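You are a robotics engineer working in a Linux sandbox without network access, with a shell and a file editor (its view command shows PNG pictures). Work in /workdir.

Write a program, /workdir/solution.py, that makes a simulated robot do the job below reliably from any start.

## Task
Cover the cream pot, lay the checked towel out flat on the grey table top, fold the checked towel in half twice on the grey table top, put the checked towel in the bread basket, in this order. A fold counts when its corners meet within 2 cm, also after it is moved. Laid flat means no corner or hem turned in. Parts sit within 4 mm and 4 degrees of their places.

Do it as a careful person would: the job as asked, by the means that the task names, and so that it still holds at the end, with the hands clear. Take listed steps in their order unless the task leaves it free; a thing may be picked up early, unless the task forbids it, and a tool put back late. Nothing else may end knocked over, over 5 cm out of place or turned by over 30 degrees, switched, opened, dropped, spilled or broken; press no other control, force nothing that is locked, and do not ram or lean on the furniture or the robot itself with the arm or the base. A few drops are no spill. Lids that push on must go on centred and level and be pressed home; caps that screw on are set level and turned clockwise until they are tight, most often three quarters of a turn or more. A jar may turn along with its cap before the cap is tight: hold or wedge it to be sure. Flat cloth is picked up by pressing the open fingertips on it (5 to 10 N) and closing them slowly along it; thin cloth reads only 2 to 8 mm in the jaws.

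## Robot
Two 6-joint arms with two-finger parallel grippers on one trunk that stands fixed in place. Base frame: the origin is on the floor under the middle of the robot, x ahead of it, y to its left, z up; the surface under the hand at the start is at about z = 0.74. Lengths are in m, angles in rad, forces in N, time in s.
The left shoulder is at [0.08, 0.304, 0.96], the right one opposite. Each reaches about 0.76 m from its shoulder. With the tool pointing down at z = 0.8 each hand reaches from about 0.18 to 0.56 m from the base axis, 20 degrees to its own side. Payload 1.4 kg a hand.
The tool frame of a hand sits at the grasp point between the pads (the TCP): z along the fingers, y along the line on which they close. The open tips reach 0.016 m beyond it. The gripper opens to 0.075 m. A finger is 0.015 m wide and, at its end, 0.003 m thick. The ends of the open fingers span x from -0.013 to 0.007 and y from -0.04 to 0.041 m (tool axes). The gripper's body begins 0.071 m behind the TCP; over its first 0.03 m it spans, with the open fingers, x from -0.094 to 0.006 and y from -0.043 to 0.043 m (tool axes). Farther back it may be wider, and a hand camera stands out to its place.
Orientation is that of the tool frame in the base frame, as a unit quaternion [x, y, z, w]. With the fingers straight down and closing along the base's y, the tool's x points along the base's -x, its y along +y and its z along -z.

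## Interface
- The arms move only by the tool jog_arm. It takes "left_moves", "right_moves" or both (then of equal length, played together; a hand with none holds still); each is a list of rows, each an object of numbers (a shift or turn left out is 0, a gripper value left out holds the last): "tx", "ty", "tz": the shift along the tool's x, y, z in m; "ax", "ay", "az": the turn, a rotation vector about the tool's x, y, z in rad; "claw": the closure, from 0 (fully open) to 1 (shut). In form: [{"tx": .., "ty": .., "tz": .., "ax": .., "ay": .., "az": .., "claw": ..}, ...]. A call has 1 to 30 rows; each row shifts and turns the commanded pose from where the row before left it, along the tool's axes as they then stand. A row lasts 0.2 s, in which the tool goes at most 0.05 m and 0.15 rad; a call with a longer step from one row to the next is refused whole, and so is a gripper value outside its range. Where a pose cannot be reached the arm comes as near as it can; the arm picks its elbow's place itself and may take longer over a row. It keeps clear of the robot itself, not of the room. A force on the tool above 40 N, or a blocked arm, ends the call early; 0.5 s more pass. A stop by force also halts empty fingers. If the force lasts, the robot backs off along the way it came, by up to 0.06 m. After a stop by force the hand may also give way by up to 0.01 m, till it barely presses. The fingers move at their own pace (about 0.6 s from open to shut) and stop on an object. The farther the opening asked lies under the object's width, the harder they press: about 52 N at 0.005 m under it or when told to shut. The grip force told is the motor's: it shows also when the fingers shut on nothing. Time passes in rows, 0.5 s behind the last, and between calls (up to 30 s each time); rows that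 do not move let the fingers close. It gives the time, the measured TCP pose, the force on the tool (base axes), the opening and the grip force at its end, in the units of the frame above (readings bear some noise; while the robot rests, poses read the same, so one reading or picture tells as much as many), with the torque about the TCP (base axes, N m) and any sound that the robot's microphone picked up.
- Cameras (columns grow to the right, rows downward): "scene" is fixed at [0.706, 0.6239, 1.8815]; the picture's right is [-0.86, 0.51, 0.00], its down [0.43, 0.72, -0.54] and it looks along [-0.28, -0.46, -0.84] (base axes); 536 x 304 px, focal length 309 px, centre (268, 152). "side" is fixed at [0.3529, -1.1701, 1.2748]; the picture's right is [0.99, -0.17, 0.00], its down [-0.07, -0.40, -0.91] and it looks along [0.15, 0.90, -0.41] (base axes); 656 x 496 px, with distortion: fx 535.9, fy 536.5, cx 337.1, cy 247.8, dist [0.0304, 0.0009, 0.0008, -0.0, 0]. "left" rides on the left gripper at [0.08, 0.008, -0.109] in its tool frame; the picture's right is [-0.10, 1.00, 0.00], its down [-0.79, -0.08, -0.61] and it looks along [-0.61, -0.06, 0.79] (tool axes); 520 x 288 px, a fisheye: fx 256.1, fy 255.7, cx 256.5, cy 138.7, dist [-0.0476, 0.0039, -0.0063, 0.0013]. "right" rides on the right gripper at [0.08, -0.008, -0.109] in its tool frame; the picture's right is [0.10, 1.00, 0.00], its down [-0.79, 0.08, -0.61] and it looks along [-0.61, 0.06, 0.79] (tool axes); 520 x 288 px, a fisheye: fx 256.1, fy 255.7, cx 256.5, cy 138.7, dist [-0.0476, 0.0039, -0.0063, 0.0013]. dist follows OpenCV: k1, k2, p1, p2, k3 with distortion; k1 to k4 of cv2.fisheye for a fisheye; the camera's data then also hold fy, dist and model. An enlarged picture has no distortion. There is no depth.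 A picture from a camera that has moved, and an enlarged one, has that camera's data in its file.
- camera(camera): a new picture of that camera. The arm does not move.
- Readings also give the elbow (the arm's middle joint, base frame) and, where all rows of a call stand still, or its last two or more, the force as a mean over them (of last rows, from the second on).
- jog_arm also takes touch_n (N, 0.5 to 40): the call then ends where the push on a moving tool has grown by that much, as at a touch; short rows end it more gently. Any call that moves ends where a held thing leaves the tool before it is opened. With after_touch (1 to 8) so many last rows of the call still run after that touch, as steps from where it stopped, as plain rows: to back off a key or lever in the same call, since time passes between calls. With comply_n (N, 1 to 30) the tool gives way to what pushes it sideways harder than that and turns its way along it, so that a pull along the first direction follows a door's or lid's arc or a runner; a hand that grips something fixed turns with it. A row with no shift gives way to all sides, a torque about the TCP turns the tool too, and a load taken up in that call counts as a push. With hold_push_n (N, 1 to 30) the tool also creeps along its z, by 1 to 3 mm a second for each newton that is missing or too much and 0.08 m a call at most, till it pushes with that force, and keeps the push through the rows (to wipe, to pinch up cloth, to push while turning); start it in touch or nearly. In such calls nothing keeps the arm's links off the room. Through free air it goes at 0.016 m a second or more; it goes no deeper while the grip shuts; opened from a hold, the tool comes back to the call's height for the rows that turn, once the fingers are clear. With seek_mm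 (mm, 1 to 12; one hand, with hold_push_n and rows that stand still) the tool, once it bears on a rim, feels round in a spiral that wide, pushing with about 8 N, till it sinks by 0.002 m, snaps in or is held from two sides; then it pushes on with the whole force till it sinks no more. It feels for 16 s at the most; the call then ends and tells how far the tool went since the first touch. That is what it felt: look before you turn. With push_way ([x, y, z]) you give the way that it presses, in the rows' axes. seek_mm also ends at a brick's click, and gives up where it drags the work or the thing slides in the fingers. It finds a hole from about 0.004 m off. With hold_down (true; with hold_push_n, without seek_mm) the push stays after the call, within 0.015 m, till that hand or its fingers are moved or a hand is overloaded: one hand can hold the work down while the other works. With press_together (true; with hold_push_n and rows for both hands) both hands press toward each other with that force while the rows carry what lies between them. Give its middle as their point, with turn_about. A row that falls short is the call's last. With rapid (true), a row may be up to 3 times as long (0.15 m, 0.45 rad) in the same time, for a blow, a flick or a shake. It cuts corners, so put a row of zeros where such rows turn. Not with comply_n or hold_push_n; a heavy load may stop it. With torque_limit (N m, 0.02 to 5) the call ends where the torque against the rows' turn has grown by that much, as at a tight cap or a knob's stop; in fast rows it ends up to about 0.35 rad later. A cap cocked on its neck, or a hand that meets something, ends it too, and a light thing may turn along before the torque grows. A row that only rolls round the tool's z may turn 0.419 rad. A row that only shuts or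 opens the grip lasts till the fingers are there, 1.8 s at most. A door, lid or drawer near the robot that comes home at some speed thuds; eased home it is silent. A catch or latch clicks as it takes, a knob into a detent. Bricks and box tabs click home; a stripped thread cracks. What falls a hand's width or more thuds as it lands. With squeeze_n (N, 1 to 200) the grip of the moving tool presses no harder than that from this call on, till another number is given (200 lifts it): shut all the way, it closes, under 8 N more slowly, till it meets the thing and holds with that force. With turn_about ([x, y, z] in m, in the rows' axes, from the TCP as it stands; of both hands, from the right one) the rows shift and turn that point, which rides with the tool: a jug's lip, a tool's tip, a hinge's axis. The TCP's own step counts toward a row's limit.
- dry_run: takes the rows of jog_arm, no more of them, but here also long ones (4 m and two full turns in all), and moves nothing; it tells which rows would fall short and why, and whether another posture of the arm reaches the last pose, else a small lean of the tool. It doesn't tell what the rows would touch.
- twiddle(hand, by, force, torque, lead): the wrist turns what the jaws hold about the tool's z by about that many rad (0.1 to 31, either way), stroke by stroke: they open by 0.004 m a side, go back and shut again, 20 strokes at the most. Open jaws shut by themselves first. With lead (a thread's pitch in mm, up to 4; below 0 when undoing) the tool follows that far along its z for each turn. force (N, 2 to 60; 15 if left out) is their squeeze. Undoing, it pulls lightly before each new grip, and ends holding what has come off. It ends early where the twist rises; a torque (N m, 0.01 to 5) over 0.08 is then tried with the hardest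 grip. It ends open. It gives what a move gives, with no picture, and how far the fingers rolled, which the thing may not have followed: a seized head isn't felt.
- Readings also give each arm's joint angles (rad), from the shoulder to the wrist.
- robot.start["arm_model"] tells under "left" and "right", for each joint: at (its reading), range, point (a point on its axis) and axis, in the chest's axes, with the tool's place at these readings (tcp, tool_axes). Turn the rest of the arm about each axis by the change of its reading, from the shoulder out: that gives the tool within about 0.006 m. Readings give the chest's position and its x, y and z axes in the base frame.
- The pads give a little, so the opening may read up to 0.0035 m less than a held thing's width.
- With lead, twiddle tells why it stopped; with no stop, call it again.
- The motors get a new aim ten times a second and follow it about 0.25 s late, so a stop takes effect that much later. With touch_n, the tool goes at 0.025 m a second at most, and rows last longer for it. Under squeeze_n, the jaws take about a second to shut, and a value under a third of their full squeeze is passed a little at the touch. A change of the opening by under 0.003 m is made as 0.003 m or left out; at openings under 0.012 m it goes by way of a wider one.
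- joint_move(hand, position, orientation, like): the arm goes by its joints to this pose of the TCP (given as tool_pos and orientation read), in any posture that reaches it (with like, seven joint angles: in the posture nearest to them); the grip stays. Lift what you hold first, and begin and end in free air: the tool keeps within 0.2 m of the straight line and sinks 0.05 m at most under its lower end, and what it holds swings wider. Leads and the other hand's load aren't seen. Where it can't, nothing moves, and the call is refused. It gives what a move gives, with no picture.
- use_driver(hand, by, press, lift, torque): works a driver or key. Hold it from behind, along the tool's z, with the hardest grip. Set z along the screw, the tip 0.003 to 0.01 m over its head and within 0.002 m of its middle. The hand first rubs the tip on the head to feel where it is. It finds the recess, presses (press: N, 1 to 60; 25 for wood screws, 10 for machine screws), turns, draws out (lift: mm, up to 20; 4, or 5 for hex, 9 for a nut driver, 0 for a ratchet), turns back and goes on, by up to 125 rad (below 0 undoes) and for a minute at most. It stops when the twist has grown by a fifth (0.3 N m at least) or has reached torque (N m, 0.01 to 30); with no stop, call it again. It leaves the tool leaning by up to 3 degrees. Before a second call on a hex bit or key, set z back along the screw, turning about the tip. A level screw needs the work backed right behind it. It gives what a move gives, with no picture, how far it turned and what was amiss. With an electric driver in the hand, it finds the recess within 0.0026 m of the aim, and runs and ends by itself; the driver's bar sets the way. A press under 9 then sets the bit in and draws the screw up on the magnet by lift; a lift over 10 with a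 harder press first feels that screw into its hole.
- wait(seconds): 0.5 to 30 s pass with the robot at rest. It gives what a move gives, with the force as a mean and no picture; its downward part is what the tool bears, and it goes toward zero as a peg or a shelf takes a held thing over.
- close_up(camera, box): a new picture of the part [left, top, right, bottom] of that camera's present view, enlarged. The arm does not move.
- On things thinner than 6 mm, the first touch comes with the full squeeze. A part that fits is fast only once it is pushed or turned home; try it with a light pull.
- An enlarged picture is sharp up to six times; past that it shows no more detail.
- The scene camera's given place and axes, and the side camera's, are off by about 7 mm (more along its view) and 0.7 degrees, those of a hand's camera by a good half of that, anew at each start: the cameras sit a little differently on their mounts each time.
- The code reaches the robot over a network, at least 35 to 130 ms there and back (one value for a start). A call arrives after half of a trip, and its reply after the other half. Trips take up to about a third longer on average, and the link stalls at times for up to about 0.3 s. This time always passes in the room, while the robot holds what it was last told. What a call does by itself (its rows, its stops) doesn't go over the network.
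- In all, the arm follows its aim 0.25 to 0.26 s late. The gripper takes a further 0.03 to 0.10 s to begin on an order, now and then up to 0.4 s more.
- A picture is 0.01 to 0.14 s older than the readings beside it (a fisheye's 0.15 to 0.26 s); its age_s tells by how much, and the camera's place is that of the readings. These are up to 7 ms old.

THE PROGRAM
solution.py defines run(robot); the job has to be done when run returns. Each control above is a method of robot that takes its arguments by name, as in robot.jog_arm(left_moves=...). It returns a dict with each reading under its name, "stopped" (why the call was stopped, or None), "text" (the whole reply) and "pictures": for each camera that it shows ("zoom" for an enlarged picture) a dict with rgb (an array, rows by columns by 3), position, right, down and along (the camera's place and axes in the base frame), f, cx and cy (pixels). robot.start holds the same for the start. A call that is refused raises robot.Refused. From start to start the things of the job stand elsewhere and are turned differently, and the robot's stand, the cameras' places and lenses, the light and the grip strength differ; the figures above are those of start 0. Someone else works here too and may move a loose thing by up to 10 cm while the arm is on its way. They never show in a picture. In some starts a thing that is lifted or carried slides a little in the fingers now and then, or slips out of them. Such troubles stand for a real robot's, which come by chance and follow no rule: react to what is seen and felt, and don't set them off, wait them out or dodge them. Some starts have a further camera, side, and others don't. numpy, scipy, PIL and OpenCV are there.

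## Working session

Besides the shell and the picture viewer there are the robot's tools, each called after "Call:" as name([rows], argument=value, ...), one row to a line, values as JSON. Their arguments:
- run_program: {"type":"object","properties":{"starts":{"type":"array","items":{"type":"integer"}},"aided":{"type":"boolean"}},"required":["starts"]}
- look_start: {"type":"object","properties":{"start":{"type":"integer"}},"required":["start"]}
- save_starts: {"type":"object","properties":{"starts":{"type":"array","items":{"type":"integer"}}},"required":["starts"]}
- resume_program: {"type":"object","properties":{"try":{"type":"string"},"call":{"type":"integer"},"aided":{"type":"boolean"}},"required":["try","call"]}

Start 0 reads:
time_s: 0.0
left_tool_pos: [0.2424, 0.3507, 0.9807]
left_orientation: [0.007, 1.0, 0.001, -0.011]
left_force: [0.1, -0.4, -0.2]
left_ft_torque: [0.04, 0.0, 0.01]
left_grip_width: 0.0749
left_grip_force: 0.0
left_joint angles: [-0.215, -0.134, 0.0, 1.951, 1.346, 1.576, -0.227]
left_elbow: [0.0449, 0.2971, 1.222]
right_tool_pos: [0.2717, 0.0145, 0.983]
right_orientation: [-0.003, 1.0, 0.003, -0.001]
right_force: [0.2, -0.2, 0.0]
right_ft_torque: [-0.03, 0.02, 0.0]
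right_grip_width: 0.0749
right_grip_force: 0.0
right_joint angles: [0.887, 0.536, 0.0, 1.129, 1.471, 1.566, 0.881]
right_elbow: [0.158, -0.1801, 1.1871]
chest position: [-0.0002, 0.0, 0.9599]
chest axes: [[1.0, 0.0, 0.0], [0.0, 1.0, 0.0], [0.0, 0.0, 1.0]]
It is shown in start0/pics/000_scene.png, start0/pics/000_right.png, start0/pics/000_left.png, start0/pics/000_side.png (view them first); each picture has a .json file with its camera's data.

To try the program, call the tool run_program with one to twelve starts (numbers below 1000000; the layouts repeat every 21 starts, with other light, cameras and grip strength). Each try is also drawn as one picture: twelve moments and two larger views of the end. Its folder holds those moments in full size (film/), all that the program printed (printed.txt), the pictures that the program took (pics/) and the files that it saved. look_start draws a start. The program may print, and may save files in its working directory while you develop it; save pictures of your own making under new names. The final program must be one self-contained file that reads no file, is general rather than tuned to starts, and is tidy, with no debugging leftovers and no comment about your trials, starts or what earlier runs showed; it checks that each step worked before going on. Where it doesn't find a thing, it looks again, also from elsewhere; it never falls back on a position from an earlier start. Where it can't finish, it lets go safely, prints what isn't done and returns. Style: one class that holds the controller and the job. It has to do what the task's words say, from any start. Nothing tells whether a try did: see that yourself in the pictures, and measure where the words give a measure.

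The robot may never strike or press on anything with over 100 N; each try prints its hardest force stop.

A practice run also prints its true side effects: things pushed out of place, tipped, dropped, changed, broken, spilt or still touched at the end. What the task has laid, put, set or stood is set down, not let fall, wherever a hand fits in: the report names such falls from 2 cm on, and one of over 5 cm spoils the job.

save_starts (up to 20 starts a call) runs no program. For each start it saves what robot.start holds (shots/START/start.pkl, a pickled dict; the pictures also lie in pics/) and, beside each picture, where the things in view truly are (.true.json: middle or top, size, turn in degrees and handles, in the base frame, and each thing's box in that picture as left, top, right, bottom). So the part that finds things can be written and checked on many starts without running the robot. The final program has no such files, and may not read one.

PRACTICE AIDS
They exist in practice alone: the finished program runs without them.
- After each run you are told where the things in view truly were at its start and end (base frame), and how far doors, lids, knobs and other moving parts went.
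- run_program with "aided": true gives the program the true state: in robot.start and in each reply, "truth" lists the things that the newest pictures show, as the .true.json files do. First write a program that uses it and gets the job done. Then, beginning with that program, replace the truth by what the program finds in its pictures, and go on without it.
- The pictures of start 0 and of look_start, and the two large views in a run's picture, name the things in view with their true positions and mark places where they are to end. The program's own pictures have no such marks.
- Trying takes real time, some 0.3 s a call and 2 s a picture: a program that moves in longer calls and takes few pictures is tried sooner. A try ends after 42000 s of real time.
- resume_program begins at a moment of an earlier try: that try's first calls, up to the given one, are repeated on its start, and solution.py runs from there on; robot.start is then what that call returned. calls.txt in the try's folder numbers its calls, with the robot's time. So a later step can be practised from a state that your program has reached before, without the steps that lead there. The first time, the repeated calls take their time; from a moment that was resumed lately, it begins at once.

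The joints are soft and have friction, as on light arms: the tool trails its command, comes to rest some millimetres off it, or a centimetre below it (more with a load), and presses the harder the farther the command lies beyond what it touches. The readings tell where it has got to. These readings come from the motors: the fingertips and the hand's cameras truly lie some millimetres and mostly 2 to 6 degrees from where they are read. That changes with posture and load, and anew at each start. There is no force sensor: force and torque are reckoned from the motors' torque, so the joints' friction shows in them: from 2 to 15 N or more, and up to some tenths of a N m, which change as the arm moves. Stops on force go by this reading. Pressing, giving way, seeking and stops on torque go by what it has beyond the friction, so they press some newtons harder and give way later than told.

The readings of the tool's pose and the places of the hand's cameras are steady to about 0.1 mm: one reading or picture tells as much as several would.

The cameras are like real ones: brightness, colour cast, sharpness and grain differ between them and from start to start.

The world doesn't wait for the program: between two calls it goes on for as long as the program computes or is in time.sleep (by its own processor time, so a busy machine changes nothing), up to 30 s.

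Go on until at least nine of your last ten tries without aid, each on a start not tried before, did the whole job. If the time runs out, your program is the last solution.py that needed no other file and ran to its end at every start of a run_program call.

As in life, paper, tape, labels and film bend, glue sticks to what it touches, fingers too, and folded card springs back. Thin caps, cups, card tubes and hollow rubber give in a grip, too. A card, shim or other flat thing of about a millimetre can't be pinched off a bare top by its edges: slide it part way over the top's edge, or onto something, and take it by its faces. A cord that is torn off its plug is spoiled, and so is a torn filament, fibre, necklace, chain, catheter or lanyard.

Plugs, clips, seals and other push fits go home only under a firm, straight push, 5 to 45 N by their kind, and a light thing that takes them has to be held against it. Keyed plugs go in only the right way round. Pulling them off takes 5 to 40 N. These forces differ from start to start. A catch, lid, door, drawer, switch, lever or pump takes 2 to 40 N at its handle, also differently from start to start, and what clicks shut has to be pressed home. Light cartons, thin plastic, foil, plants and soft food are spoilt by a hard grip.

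```bash
cd /workdir; ls -laR . | head -60; cat start0/pics/*.json; nproc; free -g; python3 -V
```

```text
.:
total 16
drwxr-xr-x  4 agent agent 4096 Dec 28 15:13 .
drwxr-xr-x 22 root  root  4096 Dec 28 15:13 ..
drwxr-xr-x  2 agent agent 4096 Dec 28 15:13 pics
drwxr-xr-x  3 agent agent 4096 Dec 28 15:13 start0

./pics:
total 8
drwxr-xr-x 2 agent agent 4096 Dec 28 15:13 .
drwxr-xr-x 4 agent agent 4096 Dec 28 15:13 ..

./start0:
total 12
drwxr-xr-x 3 agent agent 4096 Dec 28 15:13 .
drwxr-xr-x 4 agent agent 4096 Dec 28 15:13 ..
drwxr-xr-x 2 agent agent 4096 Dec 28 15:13 pics

./start0/pics:
total 1088
drwxr-xr-x 2 agent agent   4096 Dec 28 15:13 .
drwxr-xr-x 3 agent agent   4096 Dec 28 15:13 ..
-rw-r--r-- 1 agent agent    275 Jan  1  1970 000_left.json
-rw-r--r-- 1 agent agent 211016 Jan  1  1970 000_left.png
-rw-r--r-- 1 agent agent    274 Jan  1  1970 000_right.json
-rw-r--r-- 1 agent agent 228880 Jan  1  1970 000_right.png
-rw-r--r-- 1 agent agent    196 Jan  1  1970 000_scene.json
-rw-r--r-- 1 agent agent 253636 Jan  1  1970 000_scene.png
-rw-r--r-- 1 agent agent    273 Jan  1  1970 000_side.json
-rw-r--r-- 1 agent agent 392083 Jan  1  1970 000_side.png
{"position": [0.1648, 0.36, 1.0915], "right": [0.1118, 0.9937, -0.0003], "down": [0.7981, -0.0896, 0.5959], "along": [0.5921, -0.0669, -0.8031], "f": 256.1, "cx": 256.5, "cy": 138.7, "fy": 255.7, "dist": [-0.0476, 0.0039, -0.0063, 0.0013], "model": "fisheye", "age_s": 0.205}{"position": [0.1923, 0.0059, 1.0924], "right": [-0.1027, 0.9947, 0.0069], "down": [0.7867, 0.077, 0.6125], "along": [0.6088, 0.0683, -0.7904], "f": 256.1, "cx": 256.5, "cy": 138.7, "fy": 255.7, "dist": [-0.0476, 0.0039, -0.0063, 0.0013], "model": "fisheye", "age_s": 0.159}{"position": [0.706, 0.6239, 1.8815], "right": [-0.8577, 0.5141, 0.0], "down":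 [0.4322, 0.721, -0.5416], "along": [-0.2785, -0.4645, -0.8406], "f": 309.3, "cx": 268.0, "cy": 152.0, "age_s": 0.022}{"position": [0.3529, -1.1701, 1.2748], "right": [0.986, -0.1666, 0.0], "down": [-0.0684, -0.4047, -0.9119], "along": [0.1519, 0.8991, -0.4105], "f": 535.9, "cx": 337.1, "cy": 247.8, "fy": 536.5, "dist": [0.0304, 0.0009, 0.0008, -0.0, 0], "model": "radial", "age_s": 0.016}2
               total        used        free      shared  buff/cache   available
Mem:               3           0           3           0           0           3
Swap:              0           0           0
Python 3.13.15
```

View /workdir/start0/pics/000_scene.png

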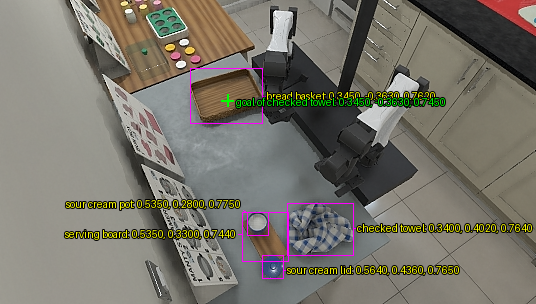

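View /workdir/start0/pics/000_side.png

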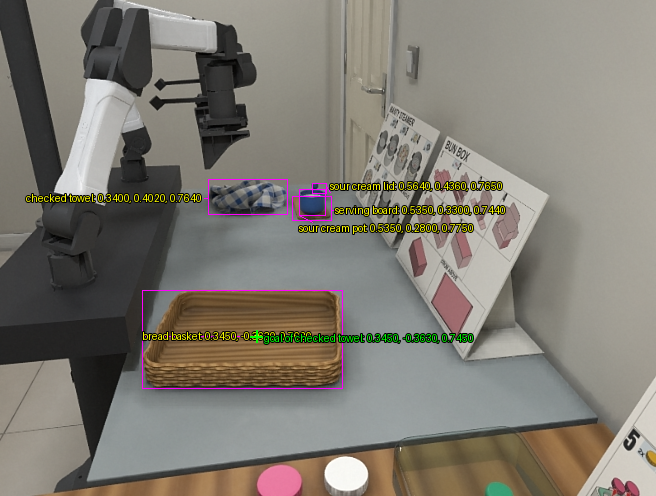

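View /workdir/start0/pics/000_left.png

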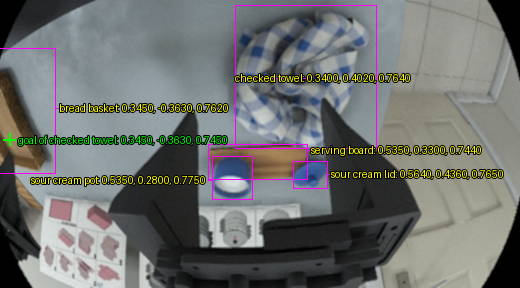

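View /workdir/start0/pics/000_right.png

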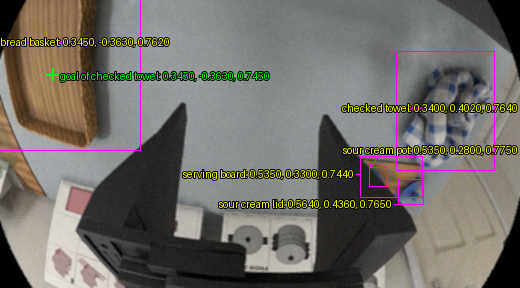

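Call:
save_starts(starts=[0,1,2,3,4,5,6,7,8,9,10,11,12,13,14,15,16,17,18,19])

```text
shots/0: start.pkl, pics/000_scene.true.json, pics/000_right.true.json, pics/000_left.true.json, pics/000_side.true.json
shots/1: start.pkl, pics/000_scene.true.json, pics/000_right.true.json, pics/000_left.true.json, pics/000_side.true.json
shots/2: start.pkl, pics/000_scene.true.json, pics/000_right.true.json, pics/000_left.true.json, pics/000_side.true.json
shots/3: start.pkl, pics/000_scene.true.json, pics/000_right.true.json, pics/000_left.true.json, pics/000_side.true.json
shots/4: start.pkl, pics/000_scene.true.json, pics/000_right.true.json, pics/000_left.true.json, pics/000_side.true.json
shots/5: start.pkl, pics/000_scene.true.json, pics/000_right.true.json, pics/000_left.true.json, pics/000_side.true.json
shots/6: start.pkl, pics/000_scene.true.json, pics/000_right.true.json, pics/000_left.true.json, pics/000_side.true.json
shots/7: start.pkl, pics/000_scene.true.json, pics/000_right.true.json, pics/000_left.true.json, pics/000_side.true.json
shots/8: start.pkl, pics/000_scene.true.json, pics/000_right.true.json, pics/000_left.true.json, pics/000_side.true.json
shots/9: start.pkl, pics/000_scene.true.json, pics/000_right.true.json, pics/000_left.true.json, pics/000_side.true.json
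shots/10: start.pkl, pics/000_scene.true.json, pics/000_right.true.json, pics/000_left.true.json, pics/000_side.true.json
shots/11: start.pkl, pics/000_scene.true.json, pics/000_right.true.json, pics/000_left.true.json, pics/000_side.true.json
shots/12: start.pkl, pics/000_scene.true.json, pics/000_right.true.json, pics/000_left.true.json, pics/000_side.true.json
shots/13: start.pkl, pics/000_scene.true.json, pics/000_right.true.json, pics/000_left.true.json, pics/000_side.true.json
shots/14: start.pkl, pics/000_scene.true.json, pics/000_right.true.json, pics/000_left.true.json, pics/000_side.true.json
shots/15: start.pkl, pics/000_scene.true.json, pics/000_right.true.json, pics/000_left.true.json, pics/000_side.true.json
shots/16: start.pkl, pics/000_scene.true.json, pics/000_right.true.json, pics/000_left.true.json, pics/000_side.true.json
shots/17: start.pkl, pics/000_scene.true.json, pics/000_right.true.json, pics/000_left.true.json, pics/000_side.true.json
shots/18: start.pkl, pics/000_scene.true.json, pics/000_right.true.json, pics/000_left.true.json, pics/000_side.true.json
shots/19: start.pkl, pics/000_scene.true.json, pics/000_right.true.json, pics/000_left.true.json, pics/000_side.true.json
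```

```bash
cd /workdir; ls; python3 -c "import cv2, scipy, numpy; print(cv2.__version__, scipy.__version__, numpy.__version__)"; pip list 2>/dev/null
```

```text
pics
shots
start0
4.12.0 1.16.1 2.3.5
```

Call:
save_starts(starts=[20,21,22,23,24,25,26,27,28,29,30,31,32,33,34,35,36,37,38,39])

```text
shots/20: start.pkl, pics/000_scene.true.json, pics/000_right.true.json, pics/000_left.true.json, pics/000_side.true.json
shots/21: start.pkl, pics/000_scene.true.json, pics/000_right.true.json, pics/000_left.true.json, pics/000_side.true.json
shots/22: start.pkl, pics/000_scene.true.json, pics/000_right.true.json, pics/000_left.true.json, pics/000_side.true.json
shots/23: start.pkl, pics/000_scene.true.json, pics/000_right.true.json, pics/000_left.true.json, pics/000_side.true.json
shots/24: start.pkl, pics/000_scene.true.json, pics/000_right.true.json, pics/000_left.true.json, pics/000_side.true.json
shots/25: start.pkl, pics/000_scene.true.json, pics/000_right.true.json, pics/000_left.true.json, pics/000_side.true.json
shots/26: start.pkl, pics/000_scene.true.json, pics/000_right.true.json, pics/000_left.true.json, pics/000_side.true.json
shots/27: start.pkl, pics/000_scene.true.json, pics/000_right.true.json, pics/000_left.true.json, pics/000_side.true.json
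shots/28: start.pkl, pics/000_scene.true.json, pics/000_right.true.json, pics/000_left.true.json, pics/000_side.true.json
shots/29: start.pkl, pics/000_scene.true.json, pics/000_right.true.json, pics/000_left.true.json, pics/000_side.true.json
shots/30: start.pkl, pics/000_scene.true.json, pics/000_right.true.json, pics/000_left.true.json, pics/000_side.true.json
shots/31: start.pkl, pics/000_scene.true.json, pics/000_right.true.json, pics/000_left.true.json, pics/000_side.true.json
shots/32: start.pkl, pics/000_scene.true.json, pics/000_right.true.json, pics/000_left.true.json, pics/000_side.true.json
shots/33: start.pkl, pics/000_scene.true.json, pics/000_right.true.json, pics/000_left.true.json, pics/000_side.true.json
shots/34: start.pkl, pics/000_scene.true.json, pics/000_right.true.json, pics/000_left.true.json, pics/000_side.true.json
shots/35: start.pkl, pics/000_scene.true.json, pics/000_right.true.json, pics/000_left.true.json, pics/000_side.true.json
shots/36: start.pkl, pics/000_scene.true.json, pics/000_right.true.json, pics/000_left.true.json, pics/000_side.true.json
shots/37: start.pkl, pics/000_scene.true.json, pics/000_right.true.json, pics/000_left.true.json, pics/000_side.true.json
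shots/38: start.pkl, pics/000_scene.true.json, pics/000_right.true.json, pics/000_left.true.json, pics/000_side.true.json
shots/39: start.pkl, pics/000_scene.true.json, pics/000_right.true.json, pics/000_left.true.json, pics/000_side.true.json
```

```bash
cd /workdir; ls -R shots/0; cat shots/0/pics/000_scene.true.json; python3 -c "
import pickle
d=pickle.load(open('shots/0/start.pkl','rb'))
for k,v in d.items():
    if k=='pictures':
        for c,p in v.items(): print(c,{a:(b.shape if a=='rgb' else b) for a,b in p.items()})
    else: print(k,':',v)
"
```

```text
shots/0:
pics
start.pkl

shots/0/pics:
000_left.json
000_left.png
000_left.true.json
000_right.json
000_right.png
000_right.true.json
000_scene.json
000_scene.png
000_scene.true.json
000_side.json
000_side.png
000_side.true.json
{"time_s": 0.0, "things": [{"name": "sour cream lid", "centre": [0.564, 0.436, 0.765], "size": [0.074, 0.074, 0.038], "yaw": 175.0, "tilt": 13, "foot_top_z": [0.737, 0.792], "box": [262, 255, 283, 278]}, {"name": "checked towel", "centre": [0.34, 0.402, 0.764], "corners": [[0.261, 0.333, 0.741], [0.42, 0.313, 0.755], [0.455, 0.452, 0.77], [0.264, 0.504, 0.761]], "top_z": 0.813, "own_corners": [[0.261, 0.333, 0.741], [0.258, 0.469, 0.741], [0.307, 0.421, 0.779], [0.361, 0.315, 0.741]], "lies_open": 0.23, "box": [287, 203, 353, 255]}, {"name": "grey table top", "top": [0.485, -0.025, 0.74], "size": [1.19, 0.69], "yaw": -90.0}, {"name": "basket", "top": [0.345, -0.363, 0.745], "size": [0.225, 0.295], "yaw": -99.0}, {"name": "sour cream pot", "centre": [0.535, 0.28, 0.775], "size": [0.074, 0.074, 0.055], "yaw": -90.0, "tilt": 0, "foot_top_z": [0.748, 0.803], "box": [247, 212, 268, 235]}, {"name": "serving board", "centre": [0.535, 0.33, 0.744], "size": [0.19, 0.094, 0.008], "yaw": -90.0,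 "tilt": 0, "foot_top_z": [0.74, 0.748], "box": [242, 212, 288, 261]}, {"name": "bread basket", "centre": [0.345, -0.363, 0.762], "size": [0.235, 0.305, 0.045], "yaw": -99.0, "tilt": 0, "foot_top_z": [0.74, 0.785], "box": [190, 68, 262, 123]}]}stopped : None
text : time_s: 0.0
left_tool_pos: [0.2424, 0.3507, 0.9807]
left_orientation: [0.007, 1.0, 0.001, -0.011]
left_force: [0.1, -0.4, -0.2]
left_ft_torque: [0.04, 0.0, 0.01]
left_grip_width: 0.0749
left_grip_force: 0.0
left_joint angles: [-0.215, -0.134, 0.0, 1.951, 1.346, 1.576, -0.227]
left_elbow: [0.0449, 0.2971, 1.222]
right_tool_pos: [0.2717, 0.0145, 0.983]
right_orientation: [-0.003, 1.0, 0.003, -0.001]
right_force: [0.2, -0.2, 0.0]
right_ft_torque: [-0.03, 0.02, 0.0]
right_grip_width: 0.0749
right_grip_force: 0.0
right_joint angles: [0.887, 0.536, 0.0, 1.129, 1.471, 1.566, 0.881]
right_elbow: [0.158, -0.1801, 1.1871]
chest position: [-0.0002, 0.0, 0.9599]
chest axes: [[1.0, 0.0, 0.0], [0.0, 1.0, 0.0], [0.0, 0.0, 1.0]]
time_s : 0.0
left_tool_pos : [0.2424, 0.3507, 0.9807]
left_orientation : [0.007, 1.0, 0.001, -0.011]
left_force : [0.1, -0.4, -0.2]
left_ft_torque : [0.04, 0.0, 0.01]
left_grip_width : 0.0749
left_grip_force : 0.0
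left_joint angles : [-0.215, -0.134, 0.0, 1.951, 1.346, 1.576, -0.227]
left_elbow : [0.0449, 0.2971, 1.222]
right_tool_pos : [0.2717, 0.0145, 0.983]
right_orientation : [-0.003, 1.0, 0.003, -0.001]
right_force : [0.2, -0.2, 0.0]
right_ft_torque : [-0.03, 0.02, 0.0]
right_grip_width : 0.0749
right_grip_force : 0.0
right_joint angles : [0.887, 0.536, 0.0, 1.129, 1.471, 1.566, 0.881]
right_elbow : [0.158, -0.1801, 1.1871]
chest position : [-0.0002, 0.0, 0.9599]
chest axes : [[1.0, 0.0, 0.0], [0.0, 1.0, 0.0], [0.0, 0.0, 1.0]]
scene {'position': array([0.706 , 0.6239, 1.8815]), 'right': array([-0.8577,  0.5141,  0.    ]), 'down': array([ 0.4322,  0.721 , -0.5416]), 'along': array([-0.2785, -0.4645, -0.8406]), 'f': 309.3, 'cx': 268.0, 'cy': 152.0, 'age_s': 0.022, 'rgb': (304, 536, 3)}
right {'position': array([0.1923, 0.0059, 1.0924]), 'right': array([-0.1027,  0.9947,  0.0069]), 'down': array([0.7867, 0.077 , 0.6125]), 'along': array([ 0.6088,  0.0683, -0.7904]), 'f': 256.1, 'cx': 256.5, 'cy': 138.7, 'fy': 255.7, 'dist': array([-0.0476,  0.0039, -0.0063,  0.0013]), 'model': 'fisheye', 'age_s': 0.159, 'rgb': (288, 520, 3)}
left {'position': array([0.1648, 0.36  , 1.0915]), 'right': array([ 1.118e-01,  9.937e-01, -3.000e-04]), 'down': array([ 0.7981, -0.0896,  0.5959]), 'along': array([ 0.5921, -0.0669, -0.8031]), 'f': 256.1, 'cx': 256.5, 'cy': 138.7, 'fy': 255.7, 'dist': array([-0.0476,  0.0039, -0.0063,  0.0013]), 'model': 'fisheye', 'age_s': 0.205, 'rgb': (288, 520, 3)}
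side {'position': array([ 0.3529, -1.1701,  1.2748]), 'right': array([ 0.986 , -0.1666,  0.    ]), 'down': array([-0.0684, -0.4047, -0.9119]), 'along': array([ 0.1519,  0.8991, -0.4105]), 'f': 535.9, 'cx': 337.1, 'cy': 247.8, 'fy': 536.5, 'dist': array([ 0.0304,  0.0009,  0.0008, -0.    ,  0.    ]), 'model': 'radial', 'age_s': 0.016, 'rgb': (496, 656, 3)}
arm_model : {'left': {'at': [-0.21415, -0.13422, 0.0, 1.95163, 1.34495, 1.57673, -0.22777], 'range': [[-2.58309, 3.01942], [-1.53589, 2.05949], [0.0, 0.0], [0.03491, 3.05433], [-1.53589, 1.53589], [0.03491, 3.10669], [-2.05949, 2.05949]], 'point': [[0.06, 0.3, -0.0409], [0.0795, 0.3042, 0.0], [0.0795, 0.3042, 0.0], [0.045, 0.2967, 0.2616], [0.2915, 0.3503, 0.26], [0.3286, 0.3584, 0.1852], [0.2892, 0.35, 0.1507]], 'axis': [[0.0, 0.0, -1.0], [-0.2124, 0.9772, 0.0], [0.0, 0.0, 0.0], [-0.2124, 0.9772, 0.0], [-0.2124, 0.9772, 0.0], [0.977, 0.2124, -0.021], [0.0217, -0.0013, 0.9998]], 'slides': [False, False, False, False, False, False, False], 'tcp': [0.2424, 0.3508, 0.0207], 'tool_axes': [[-0.9997, 0.0137, 0.0218], [0.0137, 0.9999, 0.001], [-0.0217, 0.0013, -0.9998]]}, 'right': {'at': [0.88645, 0.53651, 0.0, 1.12993, 1.47114, 1.56573, 0.88052], 'range': [[-2.58309, 3.01942], [-1.53589, 2.05949], [0.0, 0.0], [0.03491, 3.05433], [-1.53589, 1.53589], [0.03491, 3.10669], [-2.05949, 2.05949]], 'point': [[0.06, -0.3, -0.0409], [0.0726, -0.2845, 0.0], [0.0726, -0.2845, 0.0], [0.1579, -0.1799, 0.2269], [0.3157, 0.0135, 0.2632], [0.3409, 0.0443, 0.1894], [0.3159, 0.0139, 0.1539]], 'axis': [[0.0, 0.0, 1.0], [-0.7748, 0.6322, 0.0], [0.0, 0.0, 0.0], [-0.7748, 0.6322, 0.0], [-0.7748, 0.6322, 0.0], [-0.6322, -0.7748, -0.0039], [-0.0015, 0.0063, -1.0]], 'slides': [False, False, False, False, False, False, False], 'tcp': [0.2717, 0.0145, 0.023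], 'tool_axes': [[-1.0, -0.0058, 0.0015], [-0.0058, 1.0, 0.0063], [-0.0015, 0.0063, -1.0]]}}
```

```bash
cd /workdir; mkdir -p tmp; cat > tmp/ls_truth.py <<'E'
import json,glob,pickle
for s in range(40):
    th={}
    for f in glob.glob(f'shots/{s}/pics/*.true.json'):
        for t in json.load(open(f))['things']: th[t['name']]=t
    d=pickle.load(open(f'shots/{s}/start.pkl','rb'))
    print(s, list(d['pictures']), d['pictures']['scene']['position'],d['pictures']['scene']['f'],d['pictures']['scene']['rgb'].shape, d['chest position'], d['left_tool_pos'],d['right_tool_pos'])
    if s<23:
      for n,t in th.items():
        print('    ',n,{k:v for k,v in t.items() if k not in('name','box','corners')})
E
python3 tmp/ls_truth.py > tmp/truth.txt; head -c 14000 tmp/truth.txt; echo; grep -E '^[0-9]' tmp/truth.txt | cut -c1-200
```

```text
0 ['scene', 'right', 'left', 'side'] [0.706  0.6239 1.8815] 309.3 (304, 536, 3) [-0.0002, 0.0, 0.9599] [0.2424, 0.3507, 0.9807] [0.2717, 0.0145, 0.983]
     sour cream lid {'centre': [0.564, 0.436, 0.765], 'size': [0.074, 0.074, 0.038], 'yaw': 175.0, 'tilt': 13, 'foot_top_z': [0.737, 0.792]}
     checked towel {'centre': [0.34, 0.402, 0.764], 'top_z': 0.813, 'own_corners': [[0.261, 0.333, 0.741], [0.258, 0.469, 0.741], [0.307, 0.421, 0.779], [0.361, 0.315, 0.741]], 'lies_open': 0.23}
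     grey table top {'top': [0.485, -0.025, 0.74], 'size': [1.19, 0.69], 'yaw': -90.0}
     basket {'top': [0.345, -0.363, 0.745], 'size': [0.225, 0.295], 'yaw': -99.0}
     sour cream pot {'centre': [0.535, 0.28, 0.775], 'size': [0.074, 0.074, 0.055], 'yaw': -90.0, 'tilt': 0, 'foot_top_z': [0.748, 0.803]}
     serving board {'centre': [0.535, 0.33, 0.744], 'size': [0.19, 0.094, 0.008], 'yaw': -90.0, 'tilt': 0, 'foot_top_z': [0.74, 0.748]}
     bread basket {'centre': [0.345, -0.363, 0.762], 'size': [0.235, 0.305, 0.045], 'yaw': -99.0, 'tilt': 0, 'foot_top_z': [0.74, 0.785]}
1 ['scene', 'right', 'left', 'side'] [-0.1343 -1.7462  1.9814] 417.6 (304, 536, 3) [0.0001, 0.0, 0.96] [0.3351, 0.2074, 0.9823] [0.2611, -0.0831, 0.9814]
     sour cream lid {'centre': [0.595, 0.196, 0.767], 'size': [0.074, 0.074, 0.038], 'yaw': -108.0, 'tilt': 0, 'foot_top_z': [0.748, 0.786]}
     checked towel {'centre': [0.429, 0.197, 0.764], 'top_z': 0.805, 'own_corners': [[0.343, 0.136, 0.75], [0.361, 0.273, 0.742], [0.41, 0.223, 0.783], [0.452, 0.095, 0.771]], 'lies_open': 0.2}
     grey table top {'top': [0.585, -0.225, 0.74], 'size': [1.19, 0.69], 'yaw': -90.0}
     basket {'top': [0.451, -0.518, 0.745], 'size': [0.225, 0.295], 'yaw': -104.0}
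     sour cream pot {'centre': [0.634, 0.08, 0.775], 'size': [0.074, 0.074, 0.055], 'yaw': -90.0, 'tilt': 0, 'foot_top_z': [0.748, 0.803]}
     serving board {'centre': [0.635, 0.13, 0.744], 'size': [0.19, 0.094, 0.008], 'yaw': -90.0, 'tilt': 0, 'foot_top_z': [0.74, 0.748]}
2 ['scene', 'right', 'left', 'side'] [ 0.645  -0.8698  1.9003] 247.5 (304, 536, 3) [-0.0001, 0.0, 0.9601] [0.3371, 0.2029, 0.9824] [0.3185, -0.1034, 0.9823]
     sour cream lid {'centre': [0.734, 0.29, 0.764], 'size': [0.074, 0.074, 0.038], 'yaw': -97.0, 'tilt': 10, 'foot_top_z': [0.737, 0.791]}
     checked towel {'centre': [0.494, 0.298, 0.765], 'top_z': 0.816, 'own_corners': [[0.417, 0.232, 0.741], [0.419, 0.377, 0.742], [0.475, 0.317, 0.791], [0.504, 0.199, 0.75]], 'lies_open': 0.19}
     grey table top {'top': [0.635, -0.175, 0.74], 'size': [1.19, 0.69], 'yaw': -90.0}
     basket {'top': [0.483, -0.496, 0.745], 'size': [0.225, 0.295], 'yaw': -96.0}
     sour cream pot {'centre': [0.685, 0.13, 0.775], 'size': [0.074, 0.074, 0.055], 'yaw': -90.0, 'tilt': 0, 'foot_top_z': [0.748, 0.803]}
     serving board {'centre': [0.685, 0.18, 0.744], 'size': [0.19, 0.094, 0.008], 'yaw': -90.0, 'tilt': 0, 'foot_top_z': [0.74, 0.748]}
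3 ['scene', 'right', 'left', 'side'] [ 1.2565 -0.1152  1.7519] 230.0 (304, 536, 3) [0.0, -0.0001, 0.9601] [0.1583, 0.5372, 1.0285] [0.2723, 0.0258, 0.9833]
     sour cream lid {'centre': [0.275, 0.726, 0.767], 'size': [0.074, 0.074, 0.038], 'yaw': -116.0, 'tilt': 0, 'foot_top_z': [0.748, 0.786]}
     checked towel {'centre': [0.174, 0.596, 0.764], 'top_z': 0.814, 'own_corners': [[0.129, 0.502, 0.743], [0.062, 0.618, 0.746], [0.136, 0.608, 0.777], [0.238, 0.518, 0.762]], 'lies_open': 0.21}
     grey table top {'top': [0.573, 0.396, 0.74], 'size': [1.19, 0.69], 'yaw': -45.0}
     basket {'top': [0.716, 0.027, 0.745], 'size': [0.225, 0.295], 'yaw': -53.0}
     sour cream pot {'centre': [0.392, 0.647, 0.775], 'size': [0.074, 0.074, 0.055], 'yaw': -45.0, 'tilt': 0, 'foot_top_z': [0.748, 0.803]}
     serving board {'centre': [0.357, 0.682, 0.744], 'size': [0.19, 0.094, 0.008], 'yaw': -45.0, 'tilt': 0, 'foot_top_z': [0.74, 0.748]}
4 ['scene', 'right', 'left', 'side'] [ 0.7001 -1.3155  1.6255] 248.4 (304, 536, 3) [-0.0002, 0.0001, 0.9601] [0.295, 0.4061, 0.9795] [0.3063, -0.2454, 0.9818]
     sour cream lid {'centre': [0.647, 0.035, 0.764], 'size': [0.074, 0.074, 0.038], 'yaw': -70.0, 'tilt': 11, 'foot_top_z': [0.736, 0.792]}
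     checked towel {'centre': [0.376, 0.101, 0.765], 'top_z': 0.812, 'own_corners': [[0.293, 0.037, 0.741], [0.307, 0.173, 0.741], [0.348, 0.123, 0.782], [0.389, -0.002, 0.744]], 'lies_open': 0.19}
     grey table top {'top': [0.535, -0.375, 0.74], 'size': [1.19, 0.69], 'yaw': -90.0}
     basket {'top': [0.401, -0.687, 0.745], 'size': [0.225, 0.295], 'yaw': -73.0}
     sour cream pot {'centre': [0.585, -0.07, 0.775], 'size': [0.074, 0.074, 0.055], 'yaw': -90.0, 'tilt': 0, 'foot_top_z': [0.748, 0.803]}
     serving board {'centre': [0.585, -0.02, 0.744], 'size': [0.19, 0.094, 0.008], 'yaw': -90.0, 'tilt': 0, 'foot_top_z': [0.74, 0.748]}
5 ['scene', 'right', 'left', 'side'] [ 0.749  -1.0591  1.7588] 229.6 (304, 536, 3) [0.0, 0.0001, 0.9601] [0.2467, 0.477, 1.0301] [0.2538, -0.0976, 1.0239]
     sour cream lid {'centre': [0.607, 0.198, 0.767], 'size': [0.074, 0.074, 0.038], 'yaw': 103.0, 'tilt': 0, 'foot_top_z': [0.748, 0.786]}
     checked towel {'centre': [0.442, 0.264, 0.763], 'top_z': 0.808, 'own_corners': [[0.34, 0.231, 0.748], [0.397, 0.352, 0.741], [0.428, 0.301, 0.78], [0.428, 0.161, 0.767]], 'lies_open': 0.23}
     grey table top {'top': [0.585, -0.225, 0.74], 'size': [1.19, 0.69], 'yaw': -90.0}
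     basket {'top': [0.441, -0.519, 0.745], 'size': [0.225, 0.295], 'yaw': -89.0}
6 ['scene', 'right', 'left', 'side'] [ 0.6665 -1.0148  1.7128] 247.9 (304, 536, 3) [0.0, 0.0, 0.9598] [0.2984, 0.2584, 1.0289] [0.2697, -0.037, 0.9832]
     sour cream lid {'centre': [0.656, 0.304, 0.767], 'size': [0.074, 0.074, 0.038], 'yaw': -143.0, 'tilt': 0, 'foot_top_z': [0.748, 0.786]}
     checked towel {'centre': [0.411, 0.262, 0.763], 'top_z': 0.809, 'own_corners': [[0.313, 0.238, 0.741], [0.366, 0.377, 0.742], [0.41, 0.296, 0.783], [0.383, 0.166, 0.757]], 'lies_open': 0.21}
     grey table top {'top': [0.585, -0.125, 0.74], 'size': [1.19, 0.69], 'yaw': -90.0}
     basket {'top': [0.441, -0.395, 0.745], 'size': [0.225, 0.295], 'yaw': -68.0}
     sour cream pot {'centre': [0.635, 0.18, 0.775], 'size': [0.074, 0.074, 0.055], 'yaw': -90.0, 'tilt': 0, 'foot_top_z': [0.748, 0.803]}
     serving board {'centre': [0.635, 0.23, 0.744], 'size': [0.19, 0.094, 0.008], 'yaw': -90.0, 'tilt': 0, 'foot_top_z': [0.74, 0.748]}
     bread basket {'centre': [0.441, -0.395, 0.762], 'size': [0.235, 0.305, 0.045], 'yaw': -68.0, 'tilt': 0, 'foot_top_z': [0.74, 0.785]}
7 ['scene', 'right', 'left', 'side'] [0.8241 0.8748 2.0792] 417.6 (304, 536, 3) [-0.0001, -0.0, 0.96] [0.2489, 0.478, 0.9811] [0.3155, -0.1019, 0.9825]
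     sour cream lid {'centre': [0.681, 0.192, 0.767], 'size': [0.074, 0.074, 0.038], 'yaw': -133.0, 'tilt': 0, 'foot_top_z': [0.748, 0.786]}
     checked towel {'centre': [0.442, 0.176, 0.763], 'top_z': 0.809, 'own_corners': [[0.347, 0.139, 0.741], [0.395, 0.268, 0.741], [0.433, 0.195, 0.793], [0.418, 0.067, 0.768]], 'lies_open': 0.21}
     grey table top {'top': [0.585, -0.225, 0.74], 'size': [1.19, 0.69], 'yaw': -90.0}
     basket {'top': [0.45, -0.525, 0.745], 'size': [0.225, 0.295], 'yaw': -87.0}
     sour cream pot {'centre': [0.635, 0.08, 0.775], 'size': [0.074, 0.074, 0.055], 'yaw': -90.0, 'tilt': 0, 'foot_top_z': [0.748, 0.803]}
8 ['scene', 'right', 'left', 'side'] [0.5858 0.7912 2.1364] 417.6 (304, 536, 3) [-0.0001, -0.0001, 0.96] [0.2957, 0.4058, 0.9797] [0.3297, -0.215, 0.9819]
     sour cream lid {'centre': [0.641, 0.042, 0.765], 'size': [0.074, 0.074, 0.038], 'yaw': 24.0, 'tilt': 14, 'foot_top_z': [0.735, 0.795]}
     checked towel {'centre': [0.365, 0.053, 0.764], 'top_z': 0.803, 'own_corners': [[0.256, 0.026, 0.741], [0.322, 0.152, 0.741], [0.36, 0.067, 0.792], [0.345, -0.033, 0.759]], 'lies_open': 0.21}
     grey table top {'top': [0.535, -0.375, 0.74], 'size': [1.19, 0.69], 'yaw': -90.0}
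     basket {'top': [0.395, -0.688, 0.745], 'size': [0.225, 0.295], 'yaw': -96.0}
     sour cream pot {'centre': [0.585, -0.07, 0.775], 'size': [0.074, 0.074, 0.055], 'yaw': -90.0, 'tilt': 0, 'foot_top_z': [0.748, 0.803]}
     serving board {'centre': [0.585, -0.02, 0.744], 'size': [0.19, 0.094, 0.008], 'yaw': -90.0, 'tilt': 0, 'foot_top_z': [0.74, 0.748]}
9 ['scene', 'right', 'left', 'side'] [ 0.6071 -1.0365  1.6994] 258.3 (304, 536, 3) [0.0001, -0.0, 0.96] [0.2863, 0.2693, 0.9808] [0.2712, -0.0215, 0.9829]
     sour cream lid {'centre': [0.695, 0.303, 0.764], 'size': [0.074, 0.074, 0.038], 'yaw': 160.0, 'tilt': 12, 'foot_top_z': [0.736, 0.793]}
     checked towel {'centre': [0.399, 0.267, 0.763], 'top_z': 0.807, 'own_corners': [[0.3, 0.239, 0.741], [0.358, 0.357, 0.741], [0.392, 0.288, 0.792], [0.379, 0.155, 0.764]], 'lies_open': 0.21}
     grey table top {'top': [0.585, -0.125, 0.74], 'size': [1.19, 0.69], 'yaw': -90.0}
     basket {'top': [0.41, -0.423, 0.745], 'size': [0.225, 0.295], 'yaw': -93.0}
     sour cream pot {'centre': [0.635, 0.18, 0.775], 'size': [0.074, 0.074, 0.055], 'yaw': -90.0, 'tilt': 0, 'foot_top_z': [0.748, 0.803]}
     serving board {'centre': [0.635, 0.23, 0.744], 'size': [0.19, 0.094, 0.008], 'yaw': -90.0, 'tilt': 0, 'foot_top_z': [0.74, 0.748]}
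10 ['scene', 'right', 'left', 'side'] [0.5612 0.6681 1.8251] 338.4 (304, 536, 3) [-0.0001, -0.0, 0.96] [0.2818, 0.2742, 0.9811] [0.2682, -0.0451, 0.9829]
     sour cream lid {'centre': [0.6, 0.283, 0.767], 'size': [0.074, 0.074, 0.038], 'yaw': 45.0, 'tilt': 0, 'foot_top_z': [0.748, 0.786]}
     checked towel {'centre': [0.43, 0.27, 0.761], 'top_z': 0.811, 'own_corners': [[0.332, 0.233, 0.741], [0.371, 0.376, 0.749], [0.411, 0.306, 0.776], [0.431, 0.162, 0.774]], 'lies_open': 0.22}
     grey table top {'top': [0.585, -0.125, 0.74], 'size': [1.19, 0.69], 'yaw': -90.0}
     basket {'top': [0.445, -0.453, 0.745], 'size': [0.225, 0.295], 'yaw': -67.0}
     sour cream pot {'centre': [0.635, 0.18, 0.775], 'size': [0.074, 0.074, 0.055], 'yaw': -90.0, 'tilt': 0, 'foot_top_z': [0.748, 0.803]}
     serving board {'centre': [0.635, 0.23, 0.744], 'size': [0.19, 0.094, 0.008], 'yaw': -90.0, 'tilt': 0, 'foot_top_z': [0.74, 0.748]}
11 ['scene', 'right', 'left', 'side'] [ 0.7315 -1.2121  1.5652] 254.9 (304, 536, 3) [-0.0001, 0.0, 0.96] [0.2496, 0.4791, 1.006] [0.3077, -0.1314, 0.9827]
     sour cream lid {'centre': [0.622, 0.21, 0.767], 'size': [0.074, 0.074, 0.038], 'yaw': 117.0, 'tilt': 0, 'foot_top_z': [0.748, 0.786]}
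     checked towel {'centre': [0.44, 0.27, 0.764], 'top_z': 0.809, 'own_corners': [[0.354, 0.213, 0.745], [0.374, 0.349, 0.741], [0.419, 0.293, 0.789], [0.458, 0.16, 0.756]], 'lies_open': 0.2}
     grey table top {'top': [0.585, -0.225, 0.74], 'size': [1.19, 0.69], 'yaw': -90.0}
     basket {'top': [0.439, -0.56, 0.745], 'size': [0.225, 0.295], 'yaw': -77.0}
     sour cream pot {'centre': [0.635, 0.08, 0.775], 'size': [0.074, 0.074, 0.055], 'yaw': -90.0, 'tilt': 0, 'foot_top_z': [0.748, 0.803]}
12 ['scene', 'right', 'left', 'side'] [0.6385 0.6851 1.8324] 325.1 (304, 536, 3) [0.0001, -0.0001, 0.96] [0.2592, 0.2964, 1.0176] [0.2731, -0.0226, 0.9825]
     sour cream lid {'centre': [0.605, 0.341, 0.767], 'size': [0.074, 0.074, 0.038], 'yaw': -136.0, 'tilt': 0, 'foot_top_z': [0.748, 0.786]}
     checked towel {'centre': [0.402, 0.345, 0.763], 'top_z': 0.81, 'own_corners': [[0.329, 0.272, 0.741], [0.31, 0.407, 0.745], [0.363, 0.37, 0.787], [0.438, 0.247, 0.776]], 'lies_open': 0.21}
     grey table top {'top': [0.535, -0.075, 0.74], 'size': [1.19, 0.69], 'yaw': -90.0}
     basket {'top': [0.373, -0.435, 0.745], 'size': [0.225, 0.295], 'yaw': -82.0}
     sour cream pot {'centre': [0.585, 0.23, 0.775], 'size': [0.074, 0.074, 0.055], 'yaw': -90.0, 'tilt': 0, 'foot_top_z': [0.748, 0.803]}
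     serving board {'centre': [0.585, 0.28, 0.744], 'size': [0.19, 0.094, 0.008], 'yaw': -90.0, 'tilt': 0, 'foot_top_z': [0.74, 0.748]}
13 ['scene', 'right', 'left', 'side'] [0.6849 0.7184 1.6916] 383.4 (304, 536, 3) [-0.0, -0.0, 0.96] [0.3151, 0.238, 0.9814] [0.272, -0.0297, 0.9829]
     sour cream lid {'centre': [0.579, 0.261, 0.767], 'size': [0.074, 0.074, 0.038], 'yaw': -54.0, 'tilt': 0, 'foot_top_z': [0.748, 0.786]}
     checked towel {'centre': [0.373, 0.228, 0.761], 'top_z': 0.809, 'own_corners': [[0.3, 0.151, 0.741], [0.269, 0.294, 0.749], [0.339, 0.243, 0.779], [0.424, 0.129, 0.771]], 'lies_open': 0.23}
     grey table top {'top': [0.535, -0.175, 0.74], 'size': [1.19, 0.69], 'yaw': -90.0}
     basket {'top': [0.391, -0.447, 0.745], 'size': [0.225, 0.295], 'yaw': -96.0}
     sour cream pot {'centre': [0.585, 0.13, 0.775], 'size': [0.074, 0.074, 0.055], 'yaw': -90.0, 'tilt': 0, 'foot_top_z': [0.748, 0.803]}
     serving board {'centre': [0.585, 0.18, 0.744], 'size': [0.19, 0.094, 0.008], 'yaw': -90.0, 'tilt': 0, 'foot_top_z': [0.74, 0.748]}
14 ['scene', 'right', 'left', 'side'] [ 0.754  -0.7902  1.8093] 224.1 (304, 536, 3) [0.0, -0.0, 0.9599] [0.2683, 0.2882, 1.0316] [0.2723, 0.0153, 0.9834]
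     sour cream lid {'centre': [0.693, 0.396, 0.765], 'size': [0.074, 0.074, 0.038], 'yaw': -153.0, 'tilt': 13, 'foot_top_z': [0.735, 0.794]}
     checked towel {'centre': [0.405, 0.43, 0.762], 'top_z': 0.808, 'own_corners': [[0.308, 0.393, 0.741], [0.342, 0.51, 0.741], [0.373, 0.464, 0.777], [0.413, 0.333, 0.741]], 'lies_open': 0.27}
     grey table top {'top': [0.585, -0.025, 0.74], 'size': [1.19, 0.69], 'yaw': -90.0}
     basket {'top': [0.41, -0.324, 0.745], 'size': [0.225, 0.295], 'yaw': -92.0}
     bread basket {'centre': [0.41, -0.324, 0.762], 'size': [0.235, 0.305, 0.045], 'yaw': -92.0, 'tilt': 0, 'foot_top_z': [0.74, 0.785]}
     sour cream pot {'centre': [0.635, 0.28, 0.775], 'size': [0.074, 0.074, 0.055], 'yaw': -90.0, 'tilt': 0, 'foot_top_z': [0.748, 0.803]}
15 ['scene', 'right', 'left', 'side'] [0.6674 0.7829 1.6605] 389.4 (304, 536, 3) [0.0002, -0.0001, 0.96] [0.2947, 0.3353, 1.0137] [0.2741, -0.007, 0.9833]
     sour cream lid {'centre': [0.497, 0.336, 0.765], 'size': [0.074, 0.074, 0.038], 'yaw': 163.0, '
0 ['scene', 'right', 'left', 'side'] [0.706  0.6239 1.8815] 309.3 (304, 536, 3) [-0.0002, 0.0, 0.9599] [0.2424, 0.3507, 0.9807] [0.2717, 0.0145, 0.983]
1 ['scene', 'right', 'left', 'side'] [-0.1343 -1.7462  1.9814] 417.6 (304, 536, 3) [0.0001, 0.0, 0.96] [0.3351, 0.2074, 0.9823] [0.2611, -0.0831, 0.9814]
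2 ['scene', 'right', 'left', 'side'] [ 0.645  -0.8698  1.9003] 247.5 (304, 536, 3) [-0.0001, 0.0, 0.9601] [0.3371, 0.2029, 0.9824] [0.3185, -0.1034, 0.9823]
3 ['scene', 'right', 'left', 'side'] [ 1.2565 -0.1152  1.7519] 230.0 (304, 536, 3) [0.0, -0.0001, 0.9601] [0.1583, 0.5372, 1.0285] [0.2723, 0.0258, 0.9833]
4 ['scene', 'right', 'left', 'side'] [ 0.7001 -1.3155  1.6255] 248.4 (304, 536, 3) [-0.0002, 0.0001, 0.9601] [0.295, 0.4061, 0.9795] [0.3063, -0.2454, 0.9818]
5 ['scene', 'right', 'left', 'side'] [ 0.749  -1.0591  1.7588] 229.6 (304, 536, 3) [0.0, 0.0001, 0.9601] [0.2467, 0.477, 1.0301] [0.2538, -0.0976, 1.0239]
6 ['scene', 'right', 'left', 'side'] [ 0.6665 -1.0148  1.7128] 247.9 (304, 536, 3) [0.0, 0.0, 0.9598] [0.2984, 0.2584, 1.0289] [0.2697, -0.037, 0.9832]
7 ['scene', 'right', 'left', 'side'] [0.8241 0.8748 2.0792] 417.6 (304, 536, 3) [-0.0001, -0.0, 0.96] [0.2489, 0.478, 0.9811] [0.3155, -0.1019, 0.9825]
8 ['scene', 'right', 'left', 'side'] [0.5858 0.7912 2.1364] 417.6 (304, 536, 3) [-0.0001, -0.0001, 0.96] [0.2957, 0.4058, 0.9797] [0.3297, -0.215, 0.9819]
9 ['scene', 'right', 'left', 'side'] [ 0.6071 -1.0365  1.6994] 258.3 (304, 536, 3) [0.0001, -0.0, 0.96] [0.2863, 0.2693, 0.9808] [0.2712, -0.0215, 0.9829]
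10 ['scene', 'right', 'left', 'side'] [0.5612 0.6681 1.8251] 338.4 (304, 536, 3) [-0.0001, -0.0, 0.96] [0.2818, 0.2742, 0.9811] [0.2682, -0.0451, 0.9829]
11 ['scene', 'right', 'left', 'side'] [ 0.7315 -1.2121  1.5652] 254.9 (304, 536, 3) [-0.0001, 0.0, 0.96] [0.2496, 0.4791, 1.006] [0.3077, -0.1314, 0.9827]
12 ['scene', 'right', 'left', 'side'] [0.6385 0.6851 1.8324] 325.1 (304, 536, 3) [0.0001, -0.0001, 0.96] [0.2592, 0.2964, 1.0176] [0.2731, -0.0226, 0.9825]
13 ['scene', 'right', 'left', 'side'] [0.6849 0.7184 1.6916] 383.4 (304, 536, 3) [-0.0, -0.0, 0.96] [0.3151, 0.238, 0.9814] [0.272, -0.0297, 0.9829]
14 ['scene', 'right', 'left', 'side'] [ 0.754  -0.7902  1.8093] 224.1 (304, 536, 3) [0.0, -0.0, 0.9599] [0.2683, 0.2882, 1.0316] [0.2723, 0.0153, 0.9834]
15 ['scene', 'right', 'left', 'side'] [0.6674 0.7829 1.6605] 389.4 (304, 536, 3) [0.0002, -0.0001, 0.96] [0.2947, 0.3353, 1.0137] [0.2741, -0.007, 0.9833]
16 ['scene', 'right', 'left', 'side'] [ 0.568  -0.9192  1.7186] 268.9 (304, 536, 3) [-0.0001, -0.0, 0.9601] [0.2763, 0.3544, 0.9813] [0.2696, 0.0325, 0.9832]
17 ['scene', 'right', 'left', 'side'] [0.4925 0.8335 1.4988] 352.6 (304, 536, 3) [0.0001, 0.0001, 0.9599] [0.2971, 0.1504, 0.9824] [0.3164, -0.103, 0.9825]
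18 ['scene', 'right', 'left', 'side'] [0.5211 0.6629 1.8679] 348.9 (304, 536, 3) [0.0, -0.0, 0.9599] [0.201, 0.5205, 0.9802] [0.2718, -0.0165, 0.9832]
19 ['scene', 'right', 'left', 'side'] [ 0.7645 -1.1555  1.5414] 246.6 (304, 536, 3) [-0.0001, 0.0, 0.9599] [0.2845, 0.1745, 1.0114] [0.2721, -0.032, 0.9826]
20 ['scene', 'right', 'left', 'side'] [0.57   0.9051 1.5404] 370.4 (304, 536, 3) [0.0001, -0.0001, 0.9601] [0.3209, 0.23, 1.0123] [0.2707, -0.0434, 0.9827]
21 ['scene', 'right', 'left', 'side'] [-0.5722  0.8948  1.7042] 417.6 (304, 536, 3) [-0.0, 0.0, 0.9599] [0.2665, 0.2853, 0.981] [0.2717, 0.0279, 0.9836]
22 ['scene', 'right', 'left', 'side'] [0.8244 0.9785 1.9668] 417.6 (304, 536, 3) [0.0, -0.0, 0.9599] [0.2464, 0.4764, 1.0299] [0.3066, -0.1302, 1.0033]
23 ['scene', 'right', 'left', 'side'] [0.8061 0.6386 1.8376] 336.1 (304, 536, 3) [0.0001, -0.0003, 0.9599] [0.2322, 0.4947, 1.0146] [0.2659, -0.0693, 0.982]
24 ['scene', 'right', 'left', 'side'] [ 1.2836 -0.3154  1.5775] 280.2 (304, 536, 3) [0.0001, -0.0, 0.9601] [0.0845, 0.5597, 0.9809] [0.2716, 0.0342, 0.9833]
25 ['scene', 'right', 'left', 'side'] [-0.0515 -1.2932  1.5236] 379.9 (304, 536, 3) [0.0, 0.0001, 0.9599] [0.2961, 0.4067, 0.9792] [0.3267, -0.2185, 0.9822]
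26 ['scene', 'right', 'left', 'side'] [0.716  0.6251 1.8573] 408.9 (304, 536, 3) [0.0001, 0.0, 0.9599] [0.2478, 0.4792, 0.9807] [0.3051, -0.1328, 0.9823]
27 ['scene', 'right', 'left', 'side'] [0.7064 0.8615 1.5774] 391.4 (304, 536, 3) [0.0001, 0.0, 0.96] [0.2923, 0.2674, 0.9809] [0.2725, -0.006, 0.9835]
28 ['scene', 'right', 'left', 'side'] [ 0.7128 -1.1902  1.6075] 254.8 (304, 536, 3) [-0.0001, 0.0001, 0.9601] [0.2897, 0.1681, 0.9818] [0.3135, -0.1163, 0.9819]
29 ['scene', 'right', 'left', 'side'] [0.777  0.4044 1.9465] 404.6 (304, 536, 3) [-0.0001, -0.0, 0.96] [0.2969, 0.407, 0.9796] [0.2985, -0.2563, 0.9815]
30 ['scene', 'right', 'left', 'side'] [0.7561 0.8275 2.1201] 417.6 (304, 536, 3) [-0.0001, -0.0, 0.96] [0.3154, 0.2338, 0.9807] [0.2721, -0.0127, 0.983]
31 ['scene', 'right', 'left', 'side'] [0.6661 0.5884 1.8704] 347.9 (304, 536, 3) [0.0001, 0.0, 0.96] [0.2997, 0.2545, 0.9811] [0.2653, -0.0574, 0.9828]
32 ['scene', 'right', 'left', 'side'] [0.4218 0.5623 1.8324] 320.0 (304, 536, 3) [-0.0, -0.0001, 0.96] [0.2898, 0.1625, 1.0149] [0.2638, -0.0639, 0.983]
33 ['scene', 'right', 'left', 'side'] [0.5442 0.9425 1.5539] 368.2 (304, 536, 3) [-0.0, 0.0, 0.9599] [0.3055, 0.3677, 0.9815] [0.2714, 0.0045, 0.9829]
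34 ['scene', 'right', 'left', 'side'] [0.7464 0.9078 1.5223] 417.6 (304, 536, 3) [-0.0002, -0.0, 0.9601] [0.2231, 0.5045, 0.9815] [0.2706, -0.041, 0.983]
35 ['scene', 'right', 'left', 'side'] [0.687  0.9064 1.6542] 369.2 (304, 536, 3) [-0.0001, -0.0, 0.9599] [0.3214, 0.3698, 0.9818] [0.2712, 0.0356, 0.983]
36 ['scene', 'right', 'left', 'side'] [0.6441 0.7967 1.7115] 393.0 (304, 536, 3) [0.0, -0.0001, 0.9599] [0.1883, 0.5278, 1.0074] [0.2734, 0.0191, 0.9839]
37 ['scene', 'right', 'left', 'side'] [ 0.7642 -0.8831  1.7167] 232.4 (304, 536, 3) [-0.0, -0.0002, 0.96] [0.2757, 0.2838, 0.9812] [0.2729, 0.0205, 0.9829]
38 ['scene', 'right', 'left', 'side'] [ 0.6895 -1.3046  2.0227] 327.8 (304, 536, 3) [-0.0, -0.0001, 0.9599] [0.2865, 0.1702, 1.0218] [0.2653, -0.0674, 0.982]
39 ['scene', 'right', 'left', 'side'] [ 0.5781 -0.8576  1.8579] 228.9 (304, 536, 3) [-0.0, 0.0, 0.9599] [0.3089, 0.3044, 0.9817] [0.2718, -0.0043, 0.9834]
```

```bash
cd /workdir; python3 -c "
import cv2,numpy as np
ims=[cv2.resize(cv2.imread(f'shots/{s}/pics/000_scene.png'),(536,304)) for s in range(21)]
for i,im in enumerate(ims): cv2.putText(im,str(i),(5,20),0,0.7,(0,0,255),2)
cv2.imwrite('tmp/m1.png',np.vstack([np.hstack(ims[i:i+3]) for i in range(0,12,3)]))
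cv2.imwrite('tmp/m2.png',np.vstack([np.hstack(ims[i:i+3]) for i in range(12,21,3)]))
"
```

```text
(no output)
```

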